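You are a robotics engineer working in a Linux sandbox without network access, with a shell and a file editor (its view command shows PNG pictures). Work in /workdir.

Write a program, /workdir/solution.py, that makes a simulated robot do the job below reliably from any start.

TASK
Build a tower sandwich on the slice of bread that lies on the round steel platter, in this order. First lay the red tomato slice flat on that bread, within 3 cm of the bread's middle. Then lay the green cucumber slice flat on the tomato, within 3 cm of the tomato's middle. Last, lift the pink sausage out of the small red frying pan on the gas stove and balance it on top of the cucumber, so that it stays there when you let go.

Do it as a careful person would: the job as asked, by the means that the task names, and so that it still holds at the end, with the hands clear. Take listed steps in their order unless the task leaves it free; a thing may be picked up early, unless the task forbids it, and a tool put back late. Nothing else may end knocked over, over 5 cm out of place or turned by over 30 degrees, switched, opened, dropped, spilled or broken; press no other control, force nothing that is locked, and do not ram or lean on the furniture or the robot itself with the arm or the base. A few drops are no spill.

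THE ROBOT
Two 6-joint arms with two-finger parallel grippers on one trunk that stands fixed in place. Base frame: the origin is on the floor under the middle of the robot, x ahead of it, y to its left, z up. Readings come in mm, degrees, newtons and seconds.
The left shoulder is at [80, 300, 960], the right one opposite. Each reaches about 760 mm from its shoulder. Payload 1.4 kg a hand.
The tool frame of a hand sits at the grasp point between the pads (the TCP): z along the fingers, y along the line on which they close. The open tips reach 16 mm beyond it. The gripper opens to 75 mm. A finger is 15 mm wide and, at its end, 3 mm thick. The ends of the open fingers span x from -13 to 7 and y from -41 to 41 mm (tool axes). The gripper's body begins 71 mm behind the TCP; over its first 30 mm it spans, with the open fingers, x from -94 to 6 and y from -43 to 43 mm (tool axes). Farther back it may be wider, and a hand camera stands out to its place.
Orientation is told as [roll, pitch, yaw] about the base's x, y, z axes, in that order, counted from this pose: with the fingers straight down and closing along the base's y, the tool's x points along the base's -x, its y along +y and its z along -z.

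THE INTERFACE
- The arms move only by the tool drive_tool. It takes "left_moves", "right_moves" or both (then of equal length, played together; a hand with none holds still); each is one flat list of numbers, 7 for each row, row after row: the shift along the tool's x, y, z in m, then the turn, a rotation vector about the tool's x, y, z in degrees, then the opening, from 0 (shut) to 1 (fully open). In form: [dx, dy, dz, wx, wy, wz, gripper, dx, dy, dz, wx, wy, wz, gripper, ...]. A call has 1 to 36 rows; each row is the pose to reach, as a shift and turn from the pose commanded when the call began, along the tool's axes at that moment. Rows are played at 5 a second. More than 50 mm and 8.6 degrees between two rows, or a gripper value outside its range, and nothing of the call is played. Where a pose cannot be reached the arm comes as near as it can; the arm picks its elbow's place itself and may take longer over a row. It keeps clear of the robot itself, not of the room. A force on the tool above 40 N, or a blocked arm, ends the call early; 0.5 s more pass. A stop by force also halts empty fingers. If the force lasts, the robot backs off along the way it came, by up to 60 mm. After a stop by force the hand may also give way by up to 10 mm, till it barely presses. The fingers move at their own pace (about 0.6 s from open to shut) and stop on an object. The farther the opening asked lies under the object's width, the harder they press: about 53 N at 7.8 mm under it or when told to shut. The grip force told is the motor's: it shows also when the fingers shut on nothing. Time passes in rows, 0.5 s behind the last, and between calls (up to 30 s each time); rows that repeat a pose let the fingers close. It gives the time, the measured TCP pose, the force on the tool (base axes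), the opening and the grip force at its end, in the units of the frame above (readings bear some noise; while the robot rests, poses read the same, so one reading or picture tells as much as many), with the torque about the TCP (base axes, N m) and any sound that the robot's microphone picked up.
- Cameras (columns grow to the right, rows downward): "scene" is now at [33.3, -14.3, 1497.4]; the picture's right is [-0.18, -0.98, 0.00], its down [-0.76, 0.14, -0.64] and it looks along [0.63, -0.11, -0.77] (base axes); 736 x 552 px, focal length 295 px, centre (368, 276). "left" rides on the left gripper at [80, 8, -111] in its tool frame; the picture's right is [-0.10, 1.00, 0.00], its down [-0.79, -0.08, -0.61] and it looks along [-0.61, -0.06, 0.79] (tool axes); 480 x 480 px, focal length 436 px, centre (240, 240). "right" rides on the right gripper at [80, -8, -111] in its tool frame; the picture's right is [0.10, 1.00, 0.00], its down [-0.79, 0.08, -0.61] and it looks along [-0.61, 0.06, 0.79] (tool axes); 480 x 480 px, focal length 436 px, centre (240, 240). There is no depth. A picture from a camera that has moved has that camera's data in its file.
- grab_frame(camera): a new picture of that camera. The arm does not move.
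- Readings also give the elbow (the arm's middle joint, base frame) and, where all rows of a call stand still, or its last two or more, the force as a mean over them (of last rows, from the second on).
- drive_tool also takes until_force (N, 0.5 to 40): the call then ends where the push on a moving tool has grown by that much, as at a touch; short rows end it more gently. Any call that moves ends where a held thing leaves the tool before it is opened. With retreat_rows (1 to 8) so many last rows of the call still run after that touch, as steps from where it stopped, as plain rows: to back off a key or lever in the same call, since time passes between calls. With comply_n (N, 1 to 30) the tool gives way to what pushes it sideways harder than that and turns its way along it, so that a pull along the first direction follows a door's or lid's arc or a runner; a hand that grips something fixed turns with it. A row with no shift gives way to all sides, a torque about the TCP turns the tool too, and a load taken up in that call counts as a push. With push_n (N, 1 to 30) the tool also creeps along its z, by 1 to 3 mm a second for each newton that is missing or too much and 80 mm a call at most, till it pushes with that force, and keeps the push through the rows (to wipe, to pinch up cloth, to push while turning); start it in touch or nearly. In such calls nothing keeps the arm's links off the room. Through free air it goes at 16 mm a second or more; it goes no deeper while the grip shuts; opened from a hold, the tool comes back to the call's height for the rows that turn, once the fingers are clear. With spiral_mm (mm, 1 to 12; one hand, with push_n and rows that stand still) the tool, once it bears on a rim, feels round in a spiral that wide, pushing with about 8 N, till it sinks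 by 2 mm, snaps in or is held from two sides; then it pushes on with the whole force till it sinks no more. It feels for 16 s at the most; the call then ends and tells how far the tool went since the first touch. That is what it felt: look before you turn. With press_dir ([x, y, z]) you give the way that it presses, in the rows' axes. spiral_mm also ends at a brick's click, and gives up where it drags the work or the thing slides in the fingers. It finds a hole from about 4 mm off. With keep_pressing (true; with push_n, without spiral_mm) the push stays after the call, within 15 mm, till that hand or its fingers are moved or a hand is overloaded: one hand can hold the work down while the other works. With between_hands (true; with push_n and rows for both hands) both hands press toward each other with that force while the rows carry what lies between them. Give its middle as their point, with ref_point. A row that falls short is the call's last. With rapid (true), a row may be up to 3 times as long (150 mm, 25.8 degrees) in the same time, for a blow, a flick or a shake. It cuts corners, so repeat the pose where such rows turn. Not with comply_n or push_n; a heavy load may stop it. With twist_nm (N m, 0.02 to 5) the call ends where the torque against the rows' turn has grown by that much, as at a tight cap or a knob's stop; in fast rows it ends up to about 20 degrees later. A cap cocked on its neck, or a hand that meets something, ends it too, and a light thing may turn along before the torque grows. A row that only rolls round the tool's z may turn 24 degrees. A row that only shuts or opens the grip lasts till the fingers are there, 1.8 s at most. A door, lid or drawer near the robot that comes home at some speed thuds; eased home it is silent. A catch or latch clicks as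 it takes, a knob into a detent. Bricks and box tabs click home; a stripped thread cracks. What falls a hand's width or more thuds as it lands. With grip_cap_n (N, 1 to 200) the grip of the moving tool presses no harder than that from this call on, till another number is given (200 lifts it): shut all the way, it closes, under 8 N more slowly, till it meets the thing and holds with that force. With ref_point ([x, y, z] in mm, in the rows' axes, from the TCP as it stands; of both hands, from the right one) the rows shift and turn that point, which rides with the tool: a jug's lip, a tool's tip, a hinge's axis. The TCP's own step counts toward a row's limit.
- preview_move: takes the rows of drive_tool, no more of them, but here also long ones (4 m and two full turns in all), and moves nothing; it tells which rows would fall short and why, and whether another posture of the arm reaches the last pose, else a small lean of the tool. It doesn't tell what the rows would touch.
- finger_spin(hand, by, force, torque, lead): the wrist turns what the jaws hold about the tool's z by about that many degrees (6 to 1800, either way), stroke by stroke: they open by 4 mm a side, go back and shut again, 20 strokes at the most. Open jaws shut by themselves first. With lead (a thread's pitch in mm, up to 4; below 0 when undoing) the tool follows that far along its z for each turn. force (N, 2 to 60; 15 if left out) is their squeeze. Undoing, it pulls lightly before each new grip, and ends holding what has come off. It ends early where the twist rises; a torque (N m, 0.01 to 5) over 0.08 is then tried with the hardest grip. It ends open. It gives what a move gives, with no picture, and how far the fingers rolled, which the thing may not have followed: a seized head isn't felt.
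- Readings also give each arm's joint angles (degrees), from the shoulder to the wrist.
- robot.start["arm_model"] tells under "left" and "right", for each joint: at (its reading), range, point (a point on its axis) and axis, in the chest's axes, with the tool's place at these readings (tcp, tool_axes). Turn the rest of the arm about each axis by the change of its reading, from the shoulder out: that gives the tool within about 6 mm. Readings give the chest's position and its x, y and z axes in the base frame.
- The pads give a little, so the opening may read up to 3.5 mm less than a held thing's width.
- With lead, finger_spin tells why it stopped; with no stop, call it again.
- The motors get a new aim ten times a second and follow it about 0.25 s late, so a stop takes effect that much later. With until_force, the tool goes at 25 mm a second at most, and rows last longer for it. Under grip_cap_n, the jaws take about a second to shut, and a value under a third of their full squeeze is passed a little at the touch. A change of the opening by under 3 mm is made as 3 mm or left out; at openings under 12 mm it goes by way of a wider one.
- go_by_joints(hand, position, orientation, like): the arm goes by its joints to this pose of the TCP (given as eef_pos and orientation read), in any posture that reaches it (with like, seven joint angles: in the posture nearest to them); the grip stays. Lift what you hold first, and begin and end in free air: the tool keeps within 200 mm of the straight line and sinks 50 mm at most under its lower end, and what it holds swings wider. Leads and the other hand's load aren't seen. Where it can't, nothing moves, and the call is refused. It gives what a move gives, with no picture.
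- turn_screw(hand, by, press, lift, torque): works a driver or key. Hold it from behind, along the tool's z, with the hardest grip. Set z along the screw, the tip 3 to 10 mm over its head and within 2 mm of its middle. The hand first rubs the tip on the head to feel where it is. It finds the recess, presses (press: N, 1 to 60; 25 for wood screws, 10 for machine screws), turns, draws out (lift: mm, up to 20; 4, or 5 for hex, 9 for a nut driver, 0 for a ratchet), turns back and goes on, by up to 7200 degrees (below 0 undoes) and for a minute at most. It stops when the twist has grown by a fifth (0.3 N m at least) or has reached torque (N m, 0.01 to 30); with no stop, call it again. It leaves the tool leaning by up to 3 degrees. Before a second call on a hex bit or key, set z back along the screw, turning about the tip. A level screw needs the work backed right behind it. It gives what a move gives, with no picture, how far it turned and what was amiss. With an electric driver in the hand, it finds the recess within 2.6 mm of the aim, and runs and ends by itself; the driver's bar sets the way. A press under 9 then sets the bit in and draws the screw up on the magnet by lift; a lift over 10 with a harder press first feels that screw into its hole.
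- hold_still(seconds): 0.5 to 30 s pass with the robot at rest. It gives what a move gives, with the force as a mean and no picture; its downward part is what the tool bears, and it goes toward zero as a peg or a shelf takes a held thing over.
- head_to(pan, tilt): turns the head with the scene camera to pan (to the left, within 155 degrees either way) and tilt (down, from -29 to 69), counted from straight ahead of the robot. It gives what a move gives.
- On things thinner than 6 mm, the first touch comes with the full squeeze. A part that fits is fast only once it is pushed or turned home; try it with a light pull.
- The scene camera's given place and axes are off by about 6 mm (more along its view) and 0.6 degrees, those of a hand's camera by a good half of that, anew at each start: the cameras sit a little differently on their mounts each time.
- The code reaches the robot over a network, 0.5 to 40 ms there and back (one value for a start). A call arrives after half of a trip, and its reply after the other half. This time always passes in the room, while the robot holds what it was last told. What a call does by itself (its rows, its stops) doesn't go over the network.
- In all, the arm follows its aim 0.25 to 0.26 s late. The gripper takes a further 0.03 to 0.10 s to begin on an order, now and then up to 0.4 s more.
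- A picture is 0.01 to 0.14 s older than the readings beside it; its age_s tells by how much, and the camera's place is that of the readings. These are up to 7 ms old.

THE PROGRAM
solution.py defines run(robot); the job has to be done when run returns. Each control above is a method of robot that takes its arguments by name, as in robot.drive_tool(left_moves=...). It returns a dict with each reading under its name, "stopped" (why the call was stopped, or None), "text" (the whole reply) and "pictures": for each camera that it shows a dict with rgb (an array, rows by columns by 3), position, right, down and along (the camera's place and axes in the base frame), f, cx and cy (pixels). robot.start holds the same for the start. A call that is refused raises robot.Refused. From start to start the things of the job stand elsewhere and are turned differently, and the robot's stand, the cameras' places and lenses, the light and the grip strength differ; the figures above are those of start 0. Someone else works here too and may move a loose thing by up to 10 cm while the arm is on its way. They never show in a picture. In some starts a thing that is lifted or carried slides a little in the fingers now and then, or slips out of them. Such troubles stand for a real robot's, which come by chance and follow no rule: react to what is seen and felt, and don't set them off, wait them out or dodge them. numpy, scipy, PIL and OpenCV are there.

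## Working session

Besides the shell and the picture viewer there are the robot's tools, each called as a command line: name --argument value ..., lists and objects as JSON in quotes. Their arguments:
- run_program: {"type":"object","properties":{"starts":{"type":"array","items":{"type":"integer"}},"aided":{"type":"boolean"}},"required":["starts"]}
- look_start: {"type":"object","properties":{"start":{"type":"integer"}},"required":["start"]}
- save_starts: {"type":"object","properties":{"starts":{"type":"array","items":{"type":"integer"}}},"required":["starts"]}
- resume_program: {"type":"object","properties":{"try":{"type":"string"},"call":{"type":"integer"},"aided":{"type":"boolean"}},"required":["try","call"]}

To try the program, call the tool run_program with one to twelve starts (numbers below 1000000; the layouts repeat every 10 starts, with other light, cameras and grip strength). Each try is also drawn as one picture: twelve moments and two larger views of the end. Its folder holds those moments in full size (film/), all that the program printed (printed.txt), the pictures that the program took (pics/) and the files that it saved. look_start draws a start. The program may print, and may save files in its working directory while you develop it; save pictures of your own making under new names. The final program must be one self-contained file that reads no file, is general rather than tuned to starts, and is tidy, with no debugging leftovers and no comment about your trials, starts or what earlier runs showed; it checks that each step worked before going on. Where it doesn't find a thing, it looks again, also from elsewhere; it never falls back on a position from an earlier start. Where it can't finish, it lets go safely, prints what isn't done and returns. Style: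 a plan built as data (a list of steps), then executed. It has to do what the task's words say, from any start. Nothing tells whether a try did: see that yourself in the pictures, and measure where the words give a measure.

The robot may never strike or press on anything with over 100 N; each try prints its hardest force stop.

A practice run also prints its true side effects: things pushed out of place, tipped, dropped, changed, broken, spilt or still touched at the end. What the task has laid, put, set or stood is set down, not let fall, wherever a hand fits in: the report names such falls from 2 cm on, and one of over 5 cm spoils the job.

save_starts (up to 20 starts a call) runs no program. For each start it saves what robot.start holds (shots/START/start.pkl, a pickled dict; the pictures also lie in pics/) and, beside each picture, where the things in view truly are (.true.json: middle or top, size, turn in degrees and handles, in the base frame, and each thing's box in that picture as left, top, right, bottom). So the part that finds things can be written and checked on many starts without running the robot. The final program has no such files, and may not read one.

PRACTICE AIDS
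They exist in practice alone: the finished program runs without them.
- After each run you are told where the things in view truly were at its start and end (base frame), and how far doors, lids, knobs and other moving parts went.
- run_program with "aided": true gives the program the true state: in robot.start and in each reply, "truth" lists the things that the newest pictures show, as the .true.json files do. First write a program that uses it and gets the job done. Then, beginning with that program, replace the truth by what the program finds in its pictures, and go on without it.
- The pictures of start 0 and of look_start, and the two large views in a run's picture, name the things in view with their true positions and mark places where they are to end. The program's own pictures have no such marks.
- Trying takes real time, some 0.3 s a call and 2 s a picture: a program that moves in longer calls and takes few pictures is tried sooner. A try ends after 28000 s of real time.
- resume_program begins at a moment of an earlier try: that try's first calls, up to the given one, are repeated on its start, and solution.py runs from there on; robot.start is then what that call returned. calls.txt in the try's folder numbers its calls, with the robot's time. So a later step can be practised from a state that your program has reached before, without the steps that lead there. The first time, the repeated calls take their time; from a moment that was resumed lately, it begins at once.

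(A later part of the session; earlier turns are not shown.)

```bash
cd /workdir/dev; cat > creep.py <<'E'
import sys,glob,pickle,numpy as np
from scipy.spatial.transform import Rotation
name={'t':'slice of tomato','c':'slice of cucumber'}[sys.argv[1]]
for d in sorted((x for a in sys.argv[2:] for x in glob.glob(f'/workdir/runs/{a}*')),key=lambda d:int(d.split('start')[-1])):
    L=[r for r in pickle.load(open(d+'/log.pkl','rb'))[1:] if r['call']=='drive_tool']; seq=[]
    for r in L:
        t=[t for t in r['truth'] if t['name']==name and np.linalg.norm(np.array(t['centre'])-r['right_eef_pos'])<32]
        W={'slice of tomato':56,'slice of cucumber':43}[name]
        if t and W-16<r['right_width']<W:
            e=Rotation.from_euler('xyz',r['right_orientation'],degrees=True).as_euler('ZXY',degrees=True); y=np.radians(e[0]); o=np.array(t[0]['centre'])-r['right_eef_pos']
            seq.append(f"{o[0]*np.cos(y)+o[1]*np.sin(y):.0f},{o[2]:.1f}"); tilt=-e[2]
        elif seq and len(seq)>5: break
    print(d.split('/')[-1],f't{tilt:.0f}',' '.join(seq[1:6]),'...',' '.join(seq[-2:]))
print([t for t in L[40]['truth'] if t['name']==name])
E
python3 creep.py t 020 021; python3 creep.py c 021
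```

```text
020_start0 t10 1,-11.5 1,-11.5 2,-12.5 3,-12.4 3,-13.3 ... 4,-12.4 3,-13.0
021_start0 t16 1,-10.7 1,-10.7 0,-11.6 2,-12.8 3,-12.8 ... 2,-12.3 2,-12.0
020_start1 t18 5,-12.0 5,-12.5 2,-13.2 2,-14.2 2,-13.6 ... 2,-14.9 2,-13.6
020_start3 t-0 5,-11.6 5,-11.6 4,-11.9 7,-12.9 7,-12.9 ... 7,-13.1 7,-13.1
021_start3 t-0 4,-11.4 4,-11.6 6,-12.5 6,-14.1 6,-13.8 ... 6,-13.5 6,-13.7
020_start4 t22 1,-16.9 2,-16.8 2,-16.8 1,-17.6 3,-16.3 ... 1,-18.2 1,-17.1
021_start4 t23 0,-16.9 0,-17.9 0,-17.7 1,-17.3 1,-17.6 ... 0,-17.6 1,-17.4
020_start5 t18 -9,-19.3 -10,-19.2 -5,-20.7 -6,-21.3 -6,-20.8 ... -6,-20.5 -5,-20.8
021_start5 t16 7,-20.1 7,-20.8 -1,-21.8 -1,-22.3 -2,-22.0 ... -1,-22.3 -1,-21.9
020_start6 t10 2,-14.3 1,-14.1 1,-14.1 0,-14.5 4,-17.8 ... 4,-17.8 4,-17.9
020_start8 t-0 2,-11.7 2,-12.3 -1,-14.3 -0,-14.0 -1,-14.7 ... -0,-13.2 -1,-14.2
021_start8 t0 -1,-12.0 -0,-12.1 -2,-14.3 -3,-14.6 -2,-14.9 ... -3,-13.8 -2,-13.9
020_start9 t1 5,-13.0 4,-13.4 7,-13.5 8,-13.6 7,-13.1 ... 7,-13.3 8,-14.1
021_start9 t-1 4,-13.6 4,-13.6 4,-14.3 7,-13.4 7,-14.3 ... 7,-13.4 6,-13.9
021_start102 t-2 3,-12.8 3,-12.8 3,-15.6 3,-28.5 3,-28.1 ... 3,-28.1 2,-28.1
021_start107 t12 4,-14.2 4,-14.2 4,-14.8 2,-31.0 2,-30.0 ... 2,-31.0 2,-30.0
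[{'name': 'slice of tomato', 'centre': [427.0, 16.0, 835.0], 'size': [58.0, 58.0, 8.0], 'yaw': 65.0, 'tilt': 0, 'foot_top_z': [831.0, 839.0]}]
021_start0 t16 0,-11.8 0,-12.7 1,-13.5 2,-14.0 2,-13.3 ... 1,-13.7 2,-13.0
021_start3 t-1 6,-12.6 6,-13.1 6,-13.8 6,-14.5 6,-14.7 ... 6,-14.0 6,-13.8
021_start4 t22 1,-16.8 1,-17.6 -1,-19.5 -1,-19.4 -1,-18.7 ... -1,-19.4 -1,-18.9
021_start5 t17 -4,-17.9 -4,-19.1 -8,-21.0 -8,-21.0 16,-23.4 ... -8,-21.0 16,-23.4
021_start8 t-0 1,-13.2 1,-13.6 4,-15.6 4,-16.4 3,-16.1 ... 1,-15.5 2,-16.1
021_start9 t1 6,-13.4 5,-14.3 6,-14.5 6,-14.9 6,-13.9 ... 5,-14.0 6,-14.2
021_start102 t-2 -2,-12.6 -3,-12.7 -3,-14.7 -3,-15.3 -3,-14.6 ... -4,-15.5 -4,-15.1
021_start107 t12 1,-14.9 1,-15.2 0,-18.5 -0,-18.5 -0,-18.6 ... -0,-18.7 -0,-19.0
[{'name': 'slice of cucumber', 'centre': [370.0, -170.0, 817.0], 'size': [42.0, 42.0, 6.0], 'yaw': 180.0, 'tilt': 0, 'foot_top_z': [814.0, 820.0]}]
```

```bash
cd /workdir/dev; wc -l p*.py harness.py; cat p1_things.py; cat p2_vision.py
```

```text
  128 p1_things.py
  239 p2_vision.py
  198 p3_arm.py
  135 p4_kitchen.py
  448 p5_cook.py
   17 pics.py
   62 harness.py
 1227 total
"""Builds a tower sandwich: tomato on the bread, cucumber on the tomato, sausage on the cucumber.

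The head camera tells roughly where things are, the hand camera guides the last centimetres, and
heights are found by touch. Lengths are in mm, angles in degrees, places in the base frame.
A hand pose is the array [x, y, z, yaw, tilt, lean]: with the last three at zero the fingers point
down; tilt swings them ahead, lean lifts one finger above the other.
"""
from contextlib import suppress
from dataclasses import dataclass, replace

import cv2
import numpy as np
from scipy.optimize import least_squares
from scipy.spatial.transform import Rotation

UP = np.array([0.0, 0.0, 1.0])


# ---------------------------------------------------------------- the things and the plan

@dataclass(frozen=True)
class Kind:
    """A thing's colour and shape: a flat core of half sides `core`, grown by `radius`.

    The fingers hold it with the force `squeeze`, at an opening of about `pinched`.
    """
    name: str
    hue: tuple
    saturation: float
    radius: float
    height: float
    core: tuple = (0.0, 0.0)
    squeeze: float = 0.0
    pinched: float = 0.0
    rolls: bool = False
    pale: bool = False

    @property
    def width(self):
        return 2 * (self.radius + self.core[1])

    @property
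    def half_length(self):
        return self.radius + self.core[0]

    def surface(self):
        """Points on the thing's outside, about its middle."""
        rings = [(1.0, -1.0), (1.0, 1.0)]
        if self.rolls:
            rings = [(np.cos(a), np.sin(a)) for a in np.linspace(-1.5, 1.5, 11)]
        around = heading(np.arange(4, 360, 8))
        return np.vstack([around * self.radius * spread + np.sign(around) * [*self.core, 0]
                          + UP * rise * self.height / 2 for spread, rise in rings])


BREAD = Kind("bread", (31, 66), 0.08, 24.0, 2.0, core=(31.0, 31.0), pale=True)
TOMATO = Kind("tomato slice", (0, 13), 0.27, 27.8, 8.0, squeeze=2.5, pinched=50.0)
CUCUMBER = Kind("cucumber slice", (58, 150), 0.11, 20.0, 6.0, squeeze=1.2, pinched=40.0)
SAUSAGE = Kind("sausage", (10.5, 25), 0.2, 9.5, 19.0, core=(30.5, 0.0), squeeze=2.0, pinched=14.0, rolls=True)
JUG = Kind("jug", (-15, 4), 0.25, 32.0, 85.0)
FOOD = (BREAD, TOMATO, CUCUMBER, SAUSAGE)


@dataclass(frozen=True)
class Step:
    """Lay `thing` on `base`, with its middle at most `tolerance` from the middle of the base."""
    thing: Kind
    base: Kind
    tolerance: float


PLAN = [
    Step(TOMATO, BREAD, 22.0),
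    Step(CUCUMBER, TOMATO, 16.0),
    Step(SAUSAGE, CUCUMBER, 19.0),
]

# Nominal sizes of the kitchenware; they give first guesses and room to keep, no more.
WORKTOP = 800.0
BOARD_TOP, BREAD_TOP = WORKTOP + 14, WORKTOP + 30
PLATTER_RIM, PLATTER_RADIUS = WORKTOP + 37, 112.0
STOVE_TOP, GRILL_TOP, BACK_ROW_TOP = WORKTOP + 70, WORKTOP + 150, WORKTOP + 330
PAN_FLOOR, PAN_RIM, PAN_RADIUS = WORKTOP + 93, WORKTOP + 130, 95.0
HANDLE_HEIGHT, HANDLE_END = WORKTOP + 137, 245.0
JUG_TOP, JUG_RADIUS = WORKTOP + 200, 60.0

HOVER_GAP, LOOKING_GAP, RELEASE_GAP = 34.0, 15.0, 5.0
STEEPEST_HOVER_VIEW = 42.0
MOST_TRIES = 12


class Trouble(Exception):
    """A part of a step did not work; the step may be tried again."""


def lying_on(kind):
    """The kinds that the plan lays over this one."""
    return [step.thing for index, step in enumerate(PLAN) if kind in [earlier.base for earlier in PLAN[:index + 1]]]


def stack_height(kind):
    """Height of the top of this kind in the finished sandwich."""
    return BREAD_TOP + sum(layer.height for layer in FOOD[1:FOOD.index(kind) + 1])


def heading(yaw):
    """Level unit vector(s) of the given yaw."""
    angle = np.radians(yaw)
    return np.stack([np.cos(angle), np.sin(angle), np.zeros_like(angle)], axis=-1)


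def bearing(vector):
    return np.degrees(np.arctan2(vector[..., 1], vector[..., 0]))


def wrap(angle, period=360):
    return (angle + period / 2) % period - period / 2


def apart(a, b):
    """Level distance of two places."""
    return float(np.hypot(a[0] - b[0], a[1] - b[1]))


def grid(*axes):
    """Every combination of the given values, as one flat array for each axis."""
    return [values.ravel() for values in np.meshgrid(*axes)]


# ---------------------------------------------------------------- seeing

SLANT, FRINGE = 3.0, 0.4


@dataclass
class Sighting:
    """Where a thing was seen; `spread` is the covariance of its middle as the camera sees it."""
    kind: Kind
    middle: np.ndarray
    yaw: float = 0.0
    match: float = 1.0
    spread: np.ndarray = None

    @property
    def top(self):
        return self.middle[2] + self.kind.height / 2

    @property
    def foot(self):
        return self.middle[2] - self.kind.height / 2


class View:
    """A white-balanced picture with its camera. `hidden` marks pixels that may hide a thing."""
    DIRECTIONS = heading(np.arange(0, 360, 10))[:, :2].T

    def __init__(self, picture):
        self.origin = np.array(picture["position"], float)
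        self.axes = np.array([picture["right"], picture["down"], picture["along"]], float)
        self.focal = picture["f"]
        self.centre = np.array([picture["cx"], picture["cy"]]) - 0.5
        rgb = cv2.GaussianBlur(picture["rgb"].astype(np.float32), (0, 0), 0.7)
        self.grey = rgb.mean(axis=2)
        self.washed_out = rgb.min(axis=2) > 232
        hsv = cv2.cvtColor(rgb / self.colour_cast(rgb) / 255, cv2.COLOR_RGB2HSV)
        self.hue, self.saturation, self.value = wrap(hsv[..., 0]), hsv[..., 1], hsv[..., 2]
        self.hidden = np.ones(self.grey.shape, np.uint8)
        self.hidden[1:-1, 1:-1] = 0

    @staticmethod
    def colour_cast(rgb):
        """The colour that the many grey surfaces have in this picture."""
        pixels = rgb[::3, ::3].reshape(-1, 3)
        pixels = pixels[(pixels.min(axis=1) > 45) & (pixels.max(axis=1) < 245)]
        tints = pixels / pixels.mean(axis=1, keepdims=True)
        cast = np.ones(3, np.float32)
        for tolerance in (0.13, 0.08, 0.05):
            near = np.abs(tints - cast).max(axis=1) < tolerance
            if near.sum() > 50:
                cast = np.median(tints[near], axis=0)
        return cast

    def project(self, points):
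        local = (points - self.origin) @ self.axes.T
        return self.centre + self.focal * local[..., :2] / np.maximum(local[..., 2:], 1.0)

    def ray(self, pixel):
        return np.append((pixel - self.centre) / self.focal, 1.0) @ self.axes

    def at_height(self, seen, height):
        """The sighting, slid along its line of sight to this height."""
        ray = seen.middle - self.origin
        return replace(seen, middle=self.origin + ray * (height - self.origin[2]) / ray[2])

    def as_far_as(self, seen, place):
        """The sighting, slid along its line of sight to the distance of this place."""
        ray = seen.middle - self.origin
        ray *= np.linalg.norm(place - self.origin) / np.linalg.norm(ray)
        spread = np.eye(3) * np.linalg.eigvalsh(seen.spread).min()
        return replace(seen, middle=self.origin + ray, spread=spread)

    def sample(self, image, points):
        u, v = np.moveaxis(np.rint(self.project(points)).astype(int), -1, 0)
        return image[np.clip(v, 0, image.shape[0] - 1), np.clip(u, 0, image.shape[1] - 1)]

    def shadow_of(self, points):
        """Mask of the pixels that the convex hull of these points covers."""
        mask = np.zeros_like(self.hidden)
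        corners = np.clip(np.rint(self.project(points)), -5000, 5000).astype(np.int32)
        return cv2.fillConvexPoly(mask, cv2.convexHull(corners), 1)

    def coloured(self, kind, scale):
        """Mask of the kind's colour, rid of fringes; `scale` is in pixels per mm."""
        mask = ((self.hue > kind.hue[0]) & (self.hue < kind.hue[1]) & ~self.washed_out
                & (self.saturation * np.minimum(2 * self.value, 1) > kind.saturation))
        fringe = np.clip(1.2 * scale, 1, 3)
        if kind.pale:
            mask = (mask & (self.value > 0.45)) | (self.grey > 225)
            fringe = 6 * scale
        brush = cv2.getStructuringElement(cv2.MORPH_ELLIPSE, (2 * int(fringe) + 1,) * 2)
        return cv2.morphologyEx(mask.astype(np.uint8), cv2.MORPH_OPEN, brush)

    def find(self, kind, guess, slack, within, cover=(), least=0.5):
        """Things of this kind at most `within` from `guess`, the best match first.

        `slack` tells how sure the guess is, sideways and in height. Kinds in `cover` may hide
        a part of the thing. At least the share `least` of its outline has to match.
        """
        scale = self.focal / np.linalg.norm(guess - self.origin)
        mask = self.coloured(kind, scale)
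        hidden = self.hidden.copy()
        for other in cover:
            hidden |= self.coloured(other, scale) & (1 - mask)
        hidden = cv2.dilate(hidden, np.ones((2 * int(1.5 * scale) + 3,) * 2, np.uint8))
        count, labels, stats, _ = cv2.connectedComponentsWithStats(mask)
        sizes = stats[:, cv2.CC_STAT_AREA] / (kind.width * kind.half_length * scale ** 2)
        blobs = [labels == k for k in range(1, count) if 0.04 < sizes[k] < 12]
        zone = self.shadow_of(guess + kind.surface() * 1.5) > 0
        parts = [blob for blob in blobs if (blob & zone).sum() > 0.5 * blob.sum()]
        if len(parts) > 1:
            blobs.append(np.any(parts, axis=0))
        found = [self.fit(kind, blob, hidden, guess, slack) for blob in blobs]
        found = [seen for seen in found
                 if seen and seen.match >= least and apart(seen.middle, guess) <= within]
        return sorted(found, key=lambda seen: -seen.match)

    def fit(self, kind, blob, hidden, guess, slack):
        """Places the kind's shape so that it reaches as far as the blob in every direction.

        Besides place and yaw, a small slant of the thing and a fringe round the blob are fitted.
        """
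        pixels = np.argwhere(blob)[:, ::-1]
        extent = pixels @ self.DIRECTIONS
        outermost = pixels[extent.argmax(axis=0)]
        visible = hidden[outermost[:, 1], outermost[:, 0]] == 0
        if visible.mean() < 0.3:
            return None
        reach = extent.max(axis=0)[visible] + 0.3
        size = np.ptp(extent, axis=0).max()
        noise = 0.45 + 0.008 * size
        surface = kind.surface()
        expected = np.array([*guess, 0, 0, 0, 0])
        leeway = np.array([slack[0] / 3, slack[0] / 3, slack[1] / 3, np.inf, SLANT, SLANT, FRINGE])

        def turn(state):
            return Rotation.from_euler("zxy", state[3:6], degrees=True)

        def shape(state):
            return state[:3] + turn(state).apply(surface)

        def misfit(state):
            outline = (self.project(shape(state)) @ self.DIRECTIONS[:, visible]).max(axis=0)
            return (outline + state[6] - reach) / noise

        def residuals(state):
            gaps = misfit(state)
            return np.append(np.sign(gaps) * np.sqrt(np.log1p(gaps ** 2)), (state - expected) / leeway)

        ray = self.ray((pixels.min(axis=0) + pixels.max(axis=0)) / 2)
        depths = [2 * kind.half_length * self.focal / size, (guess - self.origin) @ self.axes[2]]
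        if ray[2] * (guess[2] - self.origin[2]) > 0:
            depths.append((guess[2] - self.origin[2]) / ray[2])
        yaws = np.arange(0, 180, 15) if kind.core[0] else [0]
        starts = [np.array([*self.origin + depth * ray, yaw, 0, 0, 0]) for depth in depths for yaw in yaws]
        start = min(starts, key=lambda state: np.sum(residuals(state) ** 2))
        state = start + least_squares(lambda change: residuals(start + change), 0 * start, max_nfev=40).x
        open_to_view = self.shadow_of(shape(state)) > hidden
        if not open_to_view.any() or (blob | self.washed_out)[open_to_view].mean() < 0.35:
            return None
        match = np.sum(np.abs(misfit(state)) < 2.2) / max(visible.sum(), 0.65 * len(visible))
        doubt = (0.03 + 4 / size) * (state[:3] - self.origin)
        spread = np.outer(doubt, doubt) + np.eye(3) * (0.025 * kind.half_length / max(match, 0.1) ** 2) ** 2
        return Sighting(kind, state[:3], state[3], match, spread)

    def find_held(self, expected, within):
        """Finds a thing in the hand, whose distance and yaw are known; dark fingers may hide parts of it.

        Its shape, dipped by several angles, is slid across the picture by up to `within`.
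        """
        kind, distance = expected.kind, np.linalg.norm(expected.middle - self.origin)
        scale = self.focal / distance
        evidence = np.where(self.coloured(kind, scale), 1.0, -1.0 * (self.value > 0.36) * ~self.washed_out)
        centre, reach = self.project(expected.middle), int(within * scale)
        best = (0.0, None, 0)
        for dip in range(-8, 17, 4):
            turn = Rotation.from_euler("yz", [dip, expected.yaw], degrees=True)
            shape = self.shadow_of(expected.middle + turn.apply(kind.surface()))
            if not shape.any():
                continue
            zone = cv2.dilate(shape, np.ones((2 * int(3 * scale) + 1,) * 2, np.uint8))
            left, top, width, height = cv2.boundingRect(zone)
            pattern = (1.5 * shape - 0.5 * zone)[top:top + height, left:left + width]
            window = np.pad(evidence, reach)[top:top + height + 2 * reach, left:left + width + 2 * reach]
            scores = cv2.matchTemplate(np.float32(window), np.float32(pattern), cv2.TM_CCORR) / np.abs(pattern).sum()
            _, score, _, corner = cv2.minMaxLoc(cv2.GaussianBlur(scores, (0, 0), scale))
            if score > best[0]:
                best = score, np.array(corner) - reach, dip
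        score, shift, dip = best
        if score < 0.2:
            return None
        ray = self.ray(centre + shift)
        seen = replace(expected, middle=self.origin + ray * distance / np.linalg.norm(ray), match=score, spread=np.eye(3) * 1.5 ** 2)
        seen.dip = dip
        return seen

    def find_rim(self, near, height, radius, within):
        """Middle and contrast of the level circle with the clearest edge all the way round."""
        steps = np.arange(-within, within + 1, 4.0)
        middles = np.array([[near[0] + x, near[1] + y, height] for x in steps for y in steps
                            if np.hypot(x, y) <= within])
        around = heading(np.arange(0, 360, 6))
        rings = np.array([self.sample(self.grey, middles[:, None] + (radius + offset) * around)
                          for offset in (-5, -2.5, 0, 2.5, 5)])
        contrast = np.quantile(np.ptp(rings, axis=0) / rings.max(axis=0).clip(20), 0.2, axis=1)
        return middles[contrast.argmax()], contrast.max()

    def find_handle(self, pan):
        """Yaw of the red handle that leaves this pan, and the share of it that is red."""
        yaws = np.arange(0, 360, 1.0)
        along = np.linspace(PAN_RADIUS + 30, HANDLE_END - 10, 14)[:, None]
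        points = [pan[0], pan[1], HANDLE_HEIGHT] + along * heading(yaws)[:, None]
        red = (self.hue > -20) & (self.hue < 5) & (self.saturation > 0.45)
        share = self.sample(red, points).mean(axis=1)
        best = share >= 0.9 * share.max()
        return bearing(heading(yaws[best]).mean(axis=0)), share.max()


class Gauge:
    """Joins what the cameras tell of the hand position at which the load rests on its base.

    Each reading compares the two things within one picture, so that the errors of that camera's
    own place drop out. A camera's newest reading replaces its last.
    """

    def __init__(self, guess):
        self.readings = {"guess": (guess, np.diag([40.0, 40.0, 8.0]) ** 2)}

    def note(self, camera, hand, held, base):
        way = base.middle - held.middle + UP * (base.kind.height + held.kind.height) / 2
        spread = held.spread + base.spread + np.eye(3) * (0.05 * (held.middle[2] - base.middle[2])) ** 2
        self.readings[camera] = hand[:3] + way, spread

    def position(self):
        places, spreads = map(np.array, zip(*self.readings.values()))
        weights = np.linalg.inv(spreads)
        return np.linalg.solve(weights.sum(axis=0), np.einsum("nij,nj->i", weights, places))
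```

```bash
cd /workdir/dev; cat p3_arm.py; cat p4_kitchen.py
```

```text
# ---------------------------------------------------------------- the arms

FINGERS_DOWN = np.diag([-1.0, 1.0, -1.0])
FULL_OPENING = 75.0
HAND_CAMERA = np.array([80.0, 0.0, -111.0])


def make_poses(places, yaw, tilt, lean):
    angles = np.stack(np.broadcast_arrays(yaw, tilt, lean), axis=-1)
    return np.concatenate(np.broadcast_arrays(places, angles), axis=-1).astype(float)


def tool_axes(poses):
    """The tool's axes, as columns, at the given pose(s)."""
    angles = poses[..., [3, 5, 4]] * [1, 1, -1]
    return Rotation.from_euler("ZXY", angles, degrees=True).as_matrix() @ FINGERS_DOWN


def on_hand(poses, points):
    """Where these tool-frame points are at the given pose(s)."""
    return poses[..., None, :3] + points @ np.swapaxes(tool_axes(poses), -1, -2)


def shifted(poses, shift):
    return np.concatenate([poses[..., :3] + shift, poses[..., 3:]], axis=-1)


def raised(poses, rise, back=0.0):
    """Poses lifted in the plane of the pads; a tilted hand draws back by the share `back`."""
    yaw, tilt, lean = np.moveaxis(poses[..., 3:, None], -2, 0)
    way = (UP + np.tan(np.radians(lean)) * heading(yaw[..., 0] - 90)
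           - back * np.sin(np.radians(tilt)) * heading(yaw[..., 0]))
    return shifted(poses, rise * way)


def finger_corners(opening, side):
    """Tool-frame corners of one finger: its tip's two first, then those of its root."""
    inner = opening / 2
    return np.array([[7, inner + 2, 16], [-8, inner + 2, 16], [6, inner + 27, -60], [-90, inner + 27, -60],
                     [6, inner, -60], [-90, inner, -60]]) * [1, side, 1]


def hand_shape(opening):
    """Balls (x, y, z, radius in the tool frame) that outline the right hand and its camera."""
    edges = [((0, -4, -140, 8), (87, -9, -120, 8)), ((-44, 0, -125, 35), (-44, 0, -195, 45))]
    for side in (-1, 1):
        front, rear, front_root, rear_root = np.c_[finger_corners(opening, side)[:4], np.zeros(4)]
        edges += [(front, front_root), (rear, rear_root), (front_root, rear_root),
                  (front_root, (6, 43 * side, -100, 0)), (rear_root, (-94, 43 * side, -100, 0)),
                  ((2, 39 * side, -97, 4), (2, 0, -97, 4))]
    return np.vstack([np.linspace(a, b, 7) for a, b in edges] + [(87, -9, -120, 19)])


class Linkage:
    """The arm's joints, to tell which poses it reaches."""
    JOINTS = [0, 1, 3, 4, 5, 6]
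    ELBOW = 2

    def __init__(self, start, side):
        model = start["arm_model"][side]
        chest, axes = np.array(start["chest position"]), np.array(start["chest axes"])
        self.rest, self.limits, pivots, hinges = (np.array(model[key])[self.JOINTS]
                                                  for key in ("at", "range", "point", "axis"))
        self.pivots = chest + pivots @ axes
        self.hinges = hinges @ axes / np.linalg.norm(hinges, axis=1, keepdims=True)
        self.tcp = chest + np.array(model["tcp"]) @ axes
        self.tool = Rotation.from_matrix((np.array(model["tool_axes"]) @ axes).T).as_matrix()
        self.base = self.pivots[0] * [1, 1, 0]

    def forward(self, angles):
        """The TCP, the tool's axes and the Jacobian for each row of joint angles."""
        turn, shift = np.tile(np.eye(3), (len(angles), 1, 1)), np.zeros((len(angles), 3))
        pivots, hinges = [], []
        for pivot, hinge, change in zip(self.pivots, self.hinges, np.radians(angles - self.rest).T):
            pivots.append(turn @ pivot + shift)
            hinges.append(turn @ hinge)
            turn = turn @ Rotation.from_rotvec(change[:, None] * hinge).as_matrix()
            shift = pivots[-1] - turn @ pivot
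        tcp = turn @ self.tcp + shift
        jacobian = np.concatenate([np.cross(hinges, tcp - np.array(pivots)), 200 * np.array(hinges)], axis=2)
        return tcp, turn @ self.tool, jacobian.transpose(1, 2, 0)

    def reaches(self, poses, spare):
        """Which poses are reached with `spare` degrees left in each joint and a bent elbow."""
        low, high = self.limits[:, 0] + spare, self.limits[:, 1] - spare
        low[self.ELBOW] = 15 + 3.5 * spare
        angles = np.tile(self.rest, (len(poses), 1))
        angles[:, 0] += self.hinges[0, 2] * (bearing(poses[:, :3] - self.base) - bearing(self.tcp - self.base))
        wanted = tool_axes(poses)
        for _ in range(16):
            tcp, tool, jacobian = self.forward(angles)
            twist = Rotation.from_matrix(wanted @ tool.transpose(0, 2, 1)).as_rotvec()
            error = np.c_[poses[:, :3] - tcp, 200 * twist]
            transposed = jacobian.transpose(0, 2, 1)
            step = np.linalg.solve(transposed @ jacobian + 100 * np.eye(6), transposed @ error[..., None])[..., 0]
            step /= np.maximum(1, 2.5 * np.abs(step).max(axis=1, keepdims=True))
            angles = np.clip(angles + np.degrees(step), low, high)
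        return np.linalg.norm(error, axis=1) < 1


class Arm:
    """Drives one arm. `aim` is the pose last commanded, `pose` the one last measured."""

    def __init__(self, robot, side):
        self.robot, self.side = robot, side
        self.linkage = Linkage(robot.start, side)
        self.base = self.linkage.base
        self.read(robot.start)
        self.aim, self.opening = self.pose, FULL_OPENING

    def read(self, reply):
        turn = Rotation.from_euler("xyz", reply[f"{self.side}_orientation"], degrees=True)
        yaw, lean, pitch = turn.as_euler("ZXY", degrees=True)
        self.pose = np.array([*reply[f"{self.side}_eef_pos"], yaw, -pitch, lean])
        self.width, self.squeeze = reply[f"{self.side}_width"], reply[f"{self.side}_gripper_force"]

    def azimuth(self, places):
        return bearing(places[..., :3] - self.base)

    def drive(self, *path, stride=30.0, rest=0, **options):
        """Moves the aim through these poses, and rests there for `rest` rows."""
        poses = [self.aim]
        for pose in path:
            change = np.abs(pose - poses[-1])
            rows = max(np.linalg.norm(change[:3]) / stride, change[3:].sum() / 8, 1)
            poses += list(np.linspace(poses[-1], pose, int(np.ceil(rows)) + 1)[1:])
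        poses = np.array(poses[1:] + poses[-1:] * rest)
        for batch in np.array_split(poses, int(np.ceil(len(poses) / 36))):
            axes = tool_axes(self.aim)
            rows = np.c_[(batch[:, :3] - self.aim[:3]) @ axes / 1000,
                         Rotation.from_matrix(axes.T @ tool_axes(batch)).as_rotvec(degrees=True),
                         np.full(len(batch), self.opening / FULL_OPENING)]
            reply = self.robot.drive_tool(**{f"{self.side}_moves": rows.ravel().tolist()}, **options)
            self.read(reply)
            self.aim = batch[-1]
            if reply["stopped"] or "out of reach" in reply["text"]:
                self.aim = self.pose
            if reply["stopped"]:
                raise Trouble(reply["stopped"].split(";")[0])

    def set_opening(self, opening, rest=2, force=4.0):
        self.opening = float(np.clip(opening, 0, FULL_OPENING))
        self.drive(self.aim, rest=rest, grip_cap_n=force)

    def pinch(self, kind):
        """Closes the fingers slowly on a soft thing; tells if they hold it."""
        self.set_opening(kind.width + 7, rest=1)
        for extra in (0, 0, 0, 1, 2):
            before = self.width
            self.set_opening(0, force=kind.squeeze + extra)
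            if before - 1 < self.width < kind.width + 3:
                break
        return self.holds(kind)

    def holds(self, kind):
        return kind.pinched - 6 < self.width < kind.width + 3

    def descend(self, pose, beyond=0.0):
        """Lowers the hand in small steps to this pose, or up to `beyond` past it; tells if it was stopped.

        A stopped hand is left resting lightly on what it met. The farther the arm is stretched,
        the longer the hand may stick even in free air.
        """
        self.drive(self.aim + raised(pose, np.clip(self.pose[2] - pose[2], 5, 16)) - self.pose)
        lowest, patience = pose[2] - beyond, 3 + apart(pose, self.base) / 62
        trail = [(self.aim[2], self.pose[2])]
        while self.pose[2] > lowest + 0.7 and len(trail) < 30:
            drift = raised(pose, self.pose[2] - pose[2]) - self.pose
            steering = 0.6 if self.pose[2] > pose[2] + 5 or not beyond else 0.2
            step = np.clip(self.pose[2] - lowest, 1.5, 3.0)
            self.drive(raised(self.aim + steering * drift * [1, 1, 0, 0, 0, 0], -step))
            trail.append((self.aim[2], self.pose[2]))
            earlier = np.array([entry for entry in trail if entry[0] > self.aim[2] + patience - 0.5])
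            lag = self.pose[2] - self.aim[2]
            if len(earlier) and self.pose[2] > earlier[:, 1].min() - 2 and lag > patience / 2:
                free_lag = np.clip(np.median(earlier[:, 1] - earlier[:, 0]), 2.5, lag)
                self.drive(raised(self.aim, lag - free_lag + 0.5))
                return True
        return False

    def touch_down(self, pose):
        """Sets the fingertips lightly on the hard surface near this pose."""
        if not self.descend(pose, beyond=24):
            raise Trouble("the fingers met nothing where they should have touched down")

    def ease_down(self, pose):
        """Lowers the hand to this pose in free air; it backs off if it meets anything."""
        if self.descend(pose):
            self.drive(raised(self.aim, 5))

    def drawn_in(self, azimuth, tilt=0.0):
        """Pose(s) near the arm's foot and high above the worktop."""
        return make_poses(self.base + 235 * heading(azimuth) + UP * 1020, azimuth, tilt, 0.0)

    def swing(self, azimuth, tilt=0.0):
        """Turns the drawn-in arm to this azimuth."""
        self.drive(*self.drawn_in(np.linspace(self.azimuth(self.aim), azimuth, 10)[1:], tilt), rest=1)

# ---------------------------------------------------------------- the room to move in

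@dataclass
class Obstacle:
    """All that lies within `radius` of a level line, or of a ring round it, between two heights."""
    start: np.ndarray
    end: np.ndarray
    top: float
    radius: float = 0.0
    ring: float = 0.0
    bottom: float = 0.0

    def distance(self, points):
        line, offset = (self.end - self.start)[:2], points[..., :2] - self.start[:2]
        along = np.clip(offset @ line / max(line @ line, 1), 0, 1)
        beside = np.abs(np.linalg.norm(offset - along[..., None] * line, axis=-1) - self.ring) - self.radius
        above = np.maximum(points[..., 2] - self.top, self.bottom - points[..., 2])
        return np.hypot(beside.clip(0), above.clip(0)) + np.maximum(beside, above).clip(max=0)


class Kitchen:
    """What has been seen where, and how much room it leaves the arm."""

    def __init__(self, base):
        self.base = base
        self.things = {}
        self.misses = []
        self.platter = self.pan = self.stove = self.lookout = None
        self.handle_yaw = 180.0

    def in_pan(self, place):
        return self.pan is not None and apart(place, self.pan) < PAN_RADIUS

    def on_stove(self, place):
        return self.stove is not None and place[0] > self.stove[0] - 138 and -330 < place[1] - self.stove[1] < 150

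    def on_platter(self, place):
        return self.platter is not None and apart(place, self.platter) < PLATTER_RADIUS

    def note(self, view, seen):
        """Takes a new sighting of a known thing, and of the pan if it lies in there."""
        last = self.things[seen.kind].middle
        if self.in_pan(last):
            near = self.pan + (seen.middle - last) * (apart(seen.middle, last) < 45)
            rim = seen.foot + PAN_RIM - PAN_FLOOR
            pan, contrast = view.find_rim(near, rim, PAN_RADIUS, 24)
            pan = pan if contrast > 0.2 else np.append(near[:2], rim)
            # The fingertips' height is off by about half as much as that of a view from farther back.
            excess = UP * (seen.foot - PAN_FLOOR) / 2
            self.pan, seen = pan - excess, replace(seen, middle=seen.middle - excess)
        self.things[seen.kind] = seen

    def candidates(self, view, kind, foot, height_slack, **options):
        """Sightings before the arm, or near where the thing was; those that came to nothing come last."""
        place, within = (self.things[kind].middle, 140) if kind in self.things else (self.base + [380, 0, 0], 480)
        guess = np.append(place[:2], foot + kind.height / 2)
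        found = view.find(kind, guess, (np.inf, height_slack), within, **options)
        return sorted((seen for seen in found if seen.middle[0] > self.base[0] + 90), key=lambda seen: -seen.match
                      + 0.25 * sum(kind is missed.kind and apart(seen.middle, missed.middle) < 25
                                   for missed in self.misses))

    def recognise(self, view, kind, height_slack):
        """Finds a thing anywhere in the view, and notes the platter or pan that it lies on."""
        if kind is BREAD:
            slices = [(seen, *view.find_rim(seen.middle, PLATTER_RIM, PLATTER_RADIUS, 40))
                      for seen in self.candidates(view, kind, BREAD_TOP - kind.height, height_slack)]
            seen, platter, contrast = max(slices, key=lambda entry: entry[2], default=(None, None, 0))
            if contrast < 0.1:
                return None
            self.platter = platter
            return seen
        if kind is SAUSAGE:
            for seen in self.candidates(view, kind, PAN_FLOOR, height_slack):
                pan, contrast = view.find_rim(seen.middle, PAN_RIM, PAN_RADIUS, 64)
                handle_yaw, redness = view.find_handle(pan)
                if contrast > 0.15 and redness > 0.6:
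                    self.pan, self.handle_yaw = pan, handle_yaw
                    self.stove = pan if self.stove is None else self.stove
                    return seen
            if self.pan is None:
                return None
        found = self.candidates(view, kind, BOARD_TOP - 7, height_slack, cover=lying_on(kind),
                                least=0.3 if kind is JUG else 0.7)
        return self.settled(view, found[0]) if found else None

    def settled(self, view, seen):
        """Slides a sighting along its line of sight onto the first raised support that this meets."""
        for foot, holds in ((PAN_FLOOR, self.in_pan), (STOVE_TOP, self.on_stove), (BREAD_TOP, self.on_platter)):
            slid = view.at_height(seen, foot + seen.kind.height / 2)
            if seen.kind is not JUG and holds(slid.middle):
                return slid
        return seen

    def obstacles(self, ignoring):
        """The arms' own feet, the watching hand, the kitchenware, and the food but for `ignoring`."""
        platter, pan, found = self.platter, self.pan, []
        for foot in (self.base, self.base * [1, -1, 1]):
            found += [Obstacle(foot, foot, 1010, 70), Obstacle(foot + [0, -60, 0], foot + [0, 60, 0], 865, 112)]
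        if self.lookout is not None:
            tip, wrist = on_hand(self.lookout, np.array([[0, 0, 0], [0, 0, -260]]))
            found.append(Obstacle(tip, wrist, np.inf, 60, bottom=tip[2] - 35))
        if platter is not None:
            found.append(Obstacle(platter, platter, PLATTER_RIM, ring=PLATTER_RADIUS))
        if pan is not None:
            found.append(Obstacle(pan, pan, pan[2], 3, ring=PAN_RADIUS - 3))
            for start, rise in ((PAN_RADIUS + 10, 4), (PAN_RADIUS + 55, 13), (PAN_RADIUS + 80, 21)):
                ends = pan + np.outer([start, HANDLE_END], heading(self.handle_yaw))
                found.append(Obstacle(*ends, pan[2] + rise, 12, bottom=pan[2] - 20))
            for start, end, top in (((-138, 150), (-138, -330), STOVE_TOP), ((-123, 154), (-123, 700), GRILL_TOP),
                                    ((-123, 154), (200, 154), GRILL_TOP), ((-50, 165), (-50, 700), BACK_ROW_TOP),
                                    ((-123, -330), (-123, -800), BACK_ROW_TOP)):
                found.append(Obstacle(self.stove[:2] + start, self.stove[:2] + end, top))
            found.append(Obstacle(self.stove + [20, 0, 0], self.stove + [20, -200, 0], STOVE_TOP, 145))
        for kind, seen in self.things.items():
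            if kind is JUG:
                found.append(Obstacle(seen.middle, seen.middle, JUG_TOP, JUG_RADIUS))
            elif kind not in ignoring:
                half = (kind.core[0] - kind.core[1]) * heading(seen.yaw)
                radius = kind.radius + 1.2 * kind.core[1]
                found.append(Obstacle(seen.middle - half, seen.middle + half, seen.top, radius))
        return found

    def clearance(self, poses, balls, ignoring=(), floor=WORKTOP):
        """The least room round these tool-frame balls at each pose."""
        points = on_hand(poses, balls[:, :3])
        gaps = [obstacle.distance(points) for obstacle in self.obstacles(ignoring)] + [points[..., 2] - floor]
        return (np.min(gaps, axis=0) - balls[:, 3]).min(axis=-1)

    def in_sight(self, cameras, seen):
        """Whether no kitchenware stands between each camera and the ends of the thing."""
        ends = seen.middle + np.outer([-1, 1], seen.kind.half_length * heading(seen.yaw))
        lines = np.linspace(ends, cameras[:, None], 30)[2:]
        return np.min([obstacle.distance(lines) for obstacle in self.obstacles(FOOD)], axis=(0, 1, 3)) > 5
```

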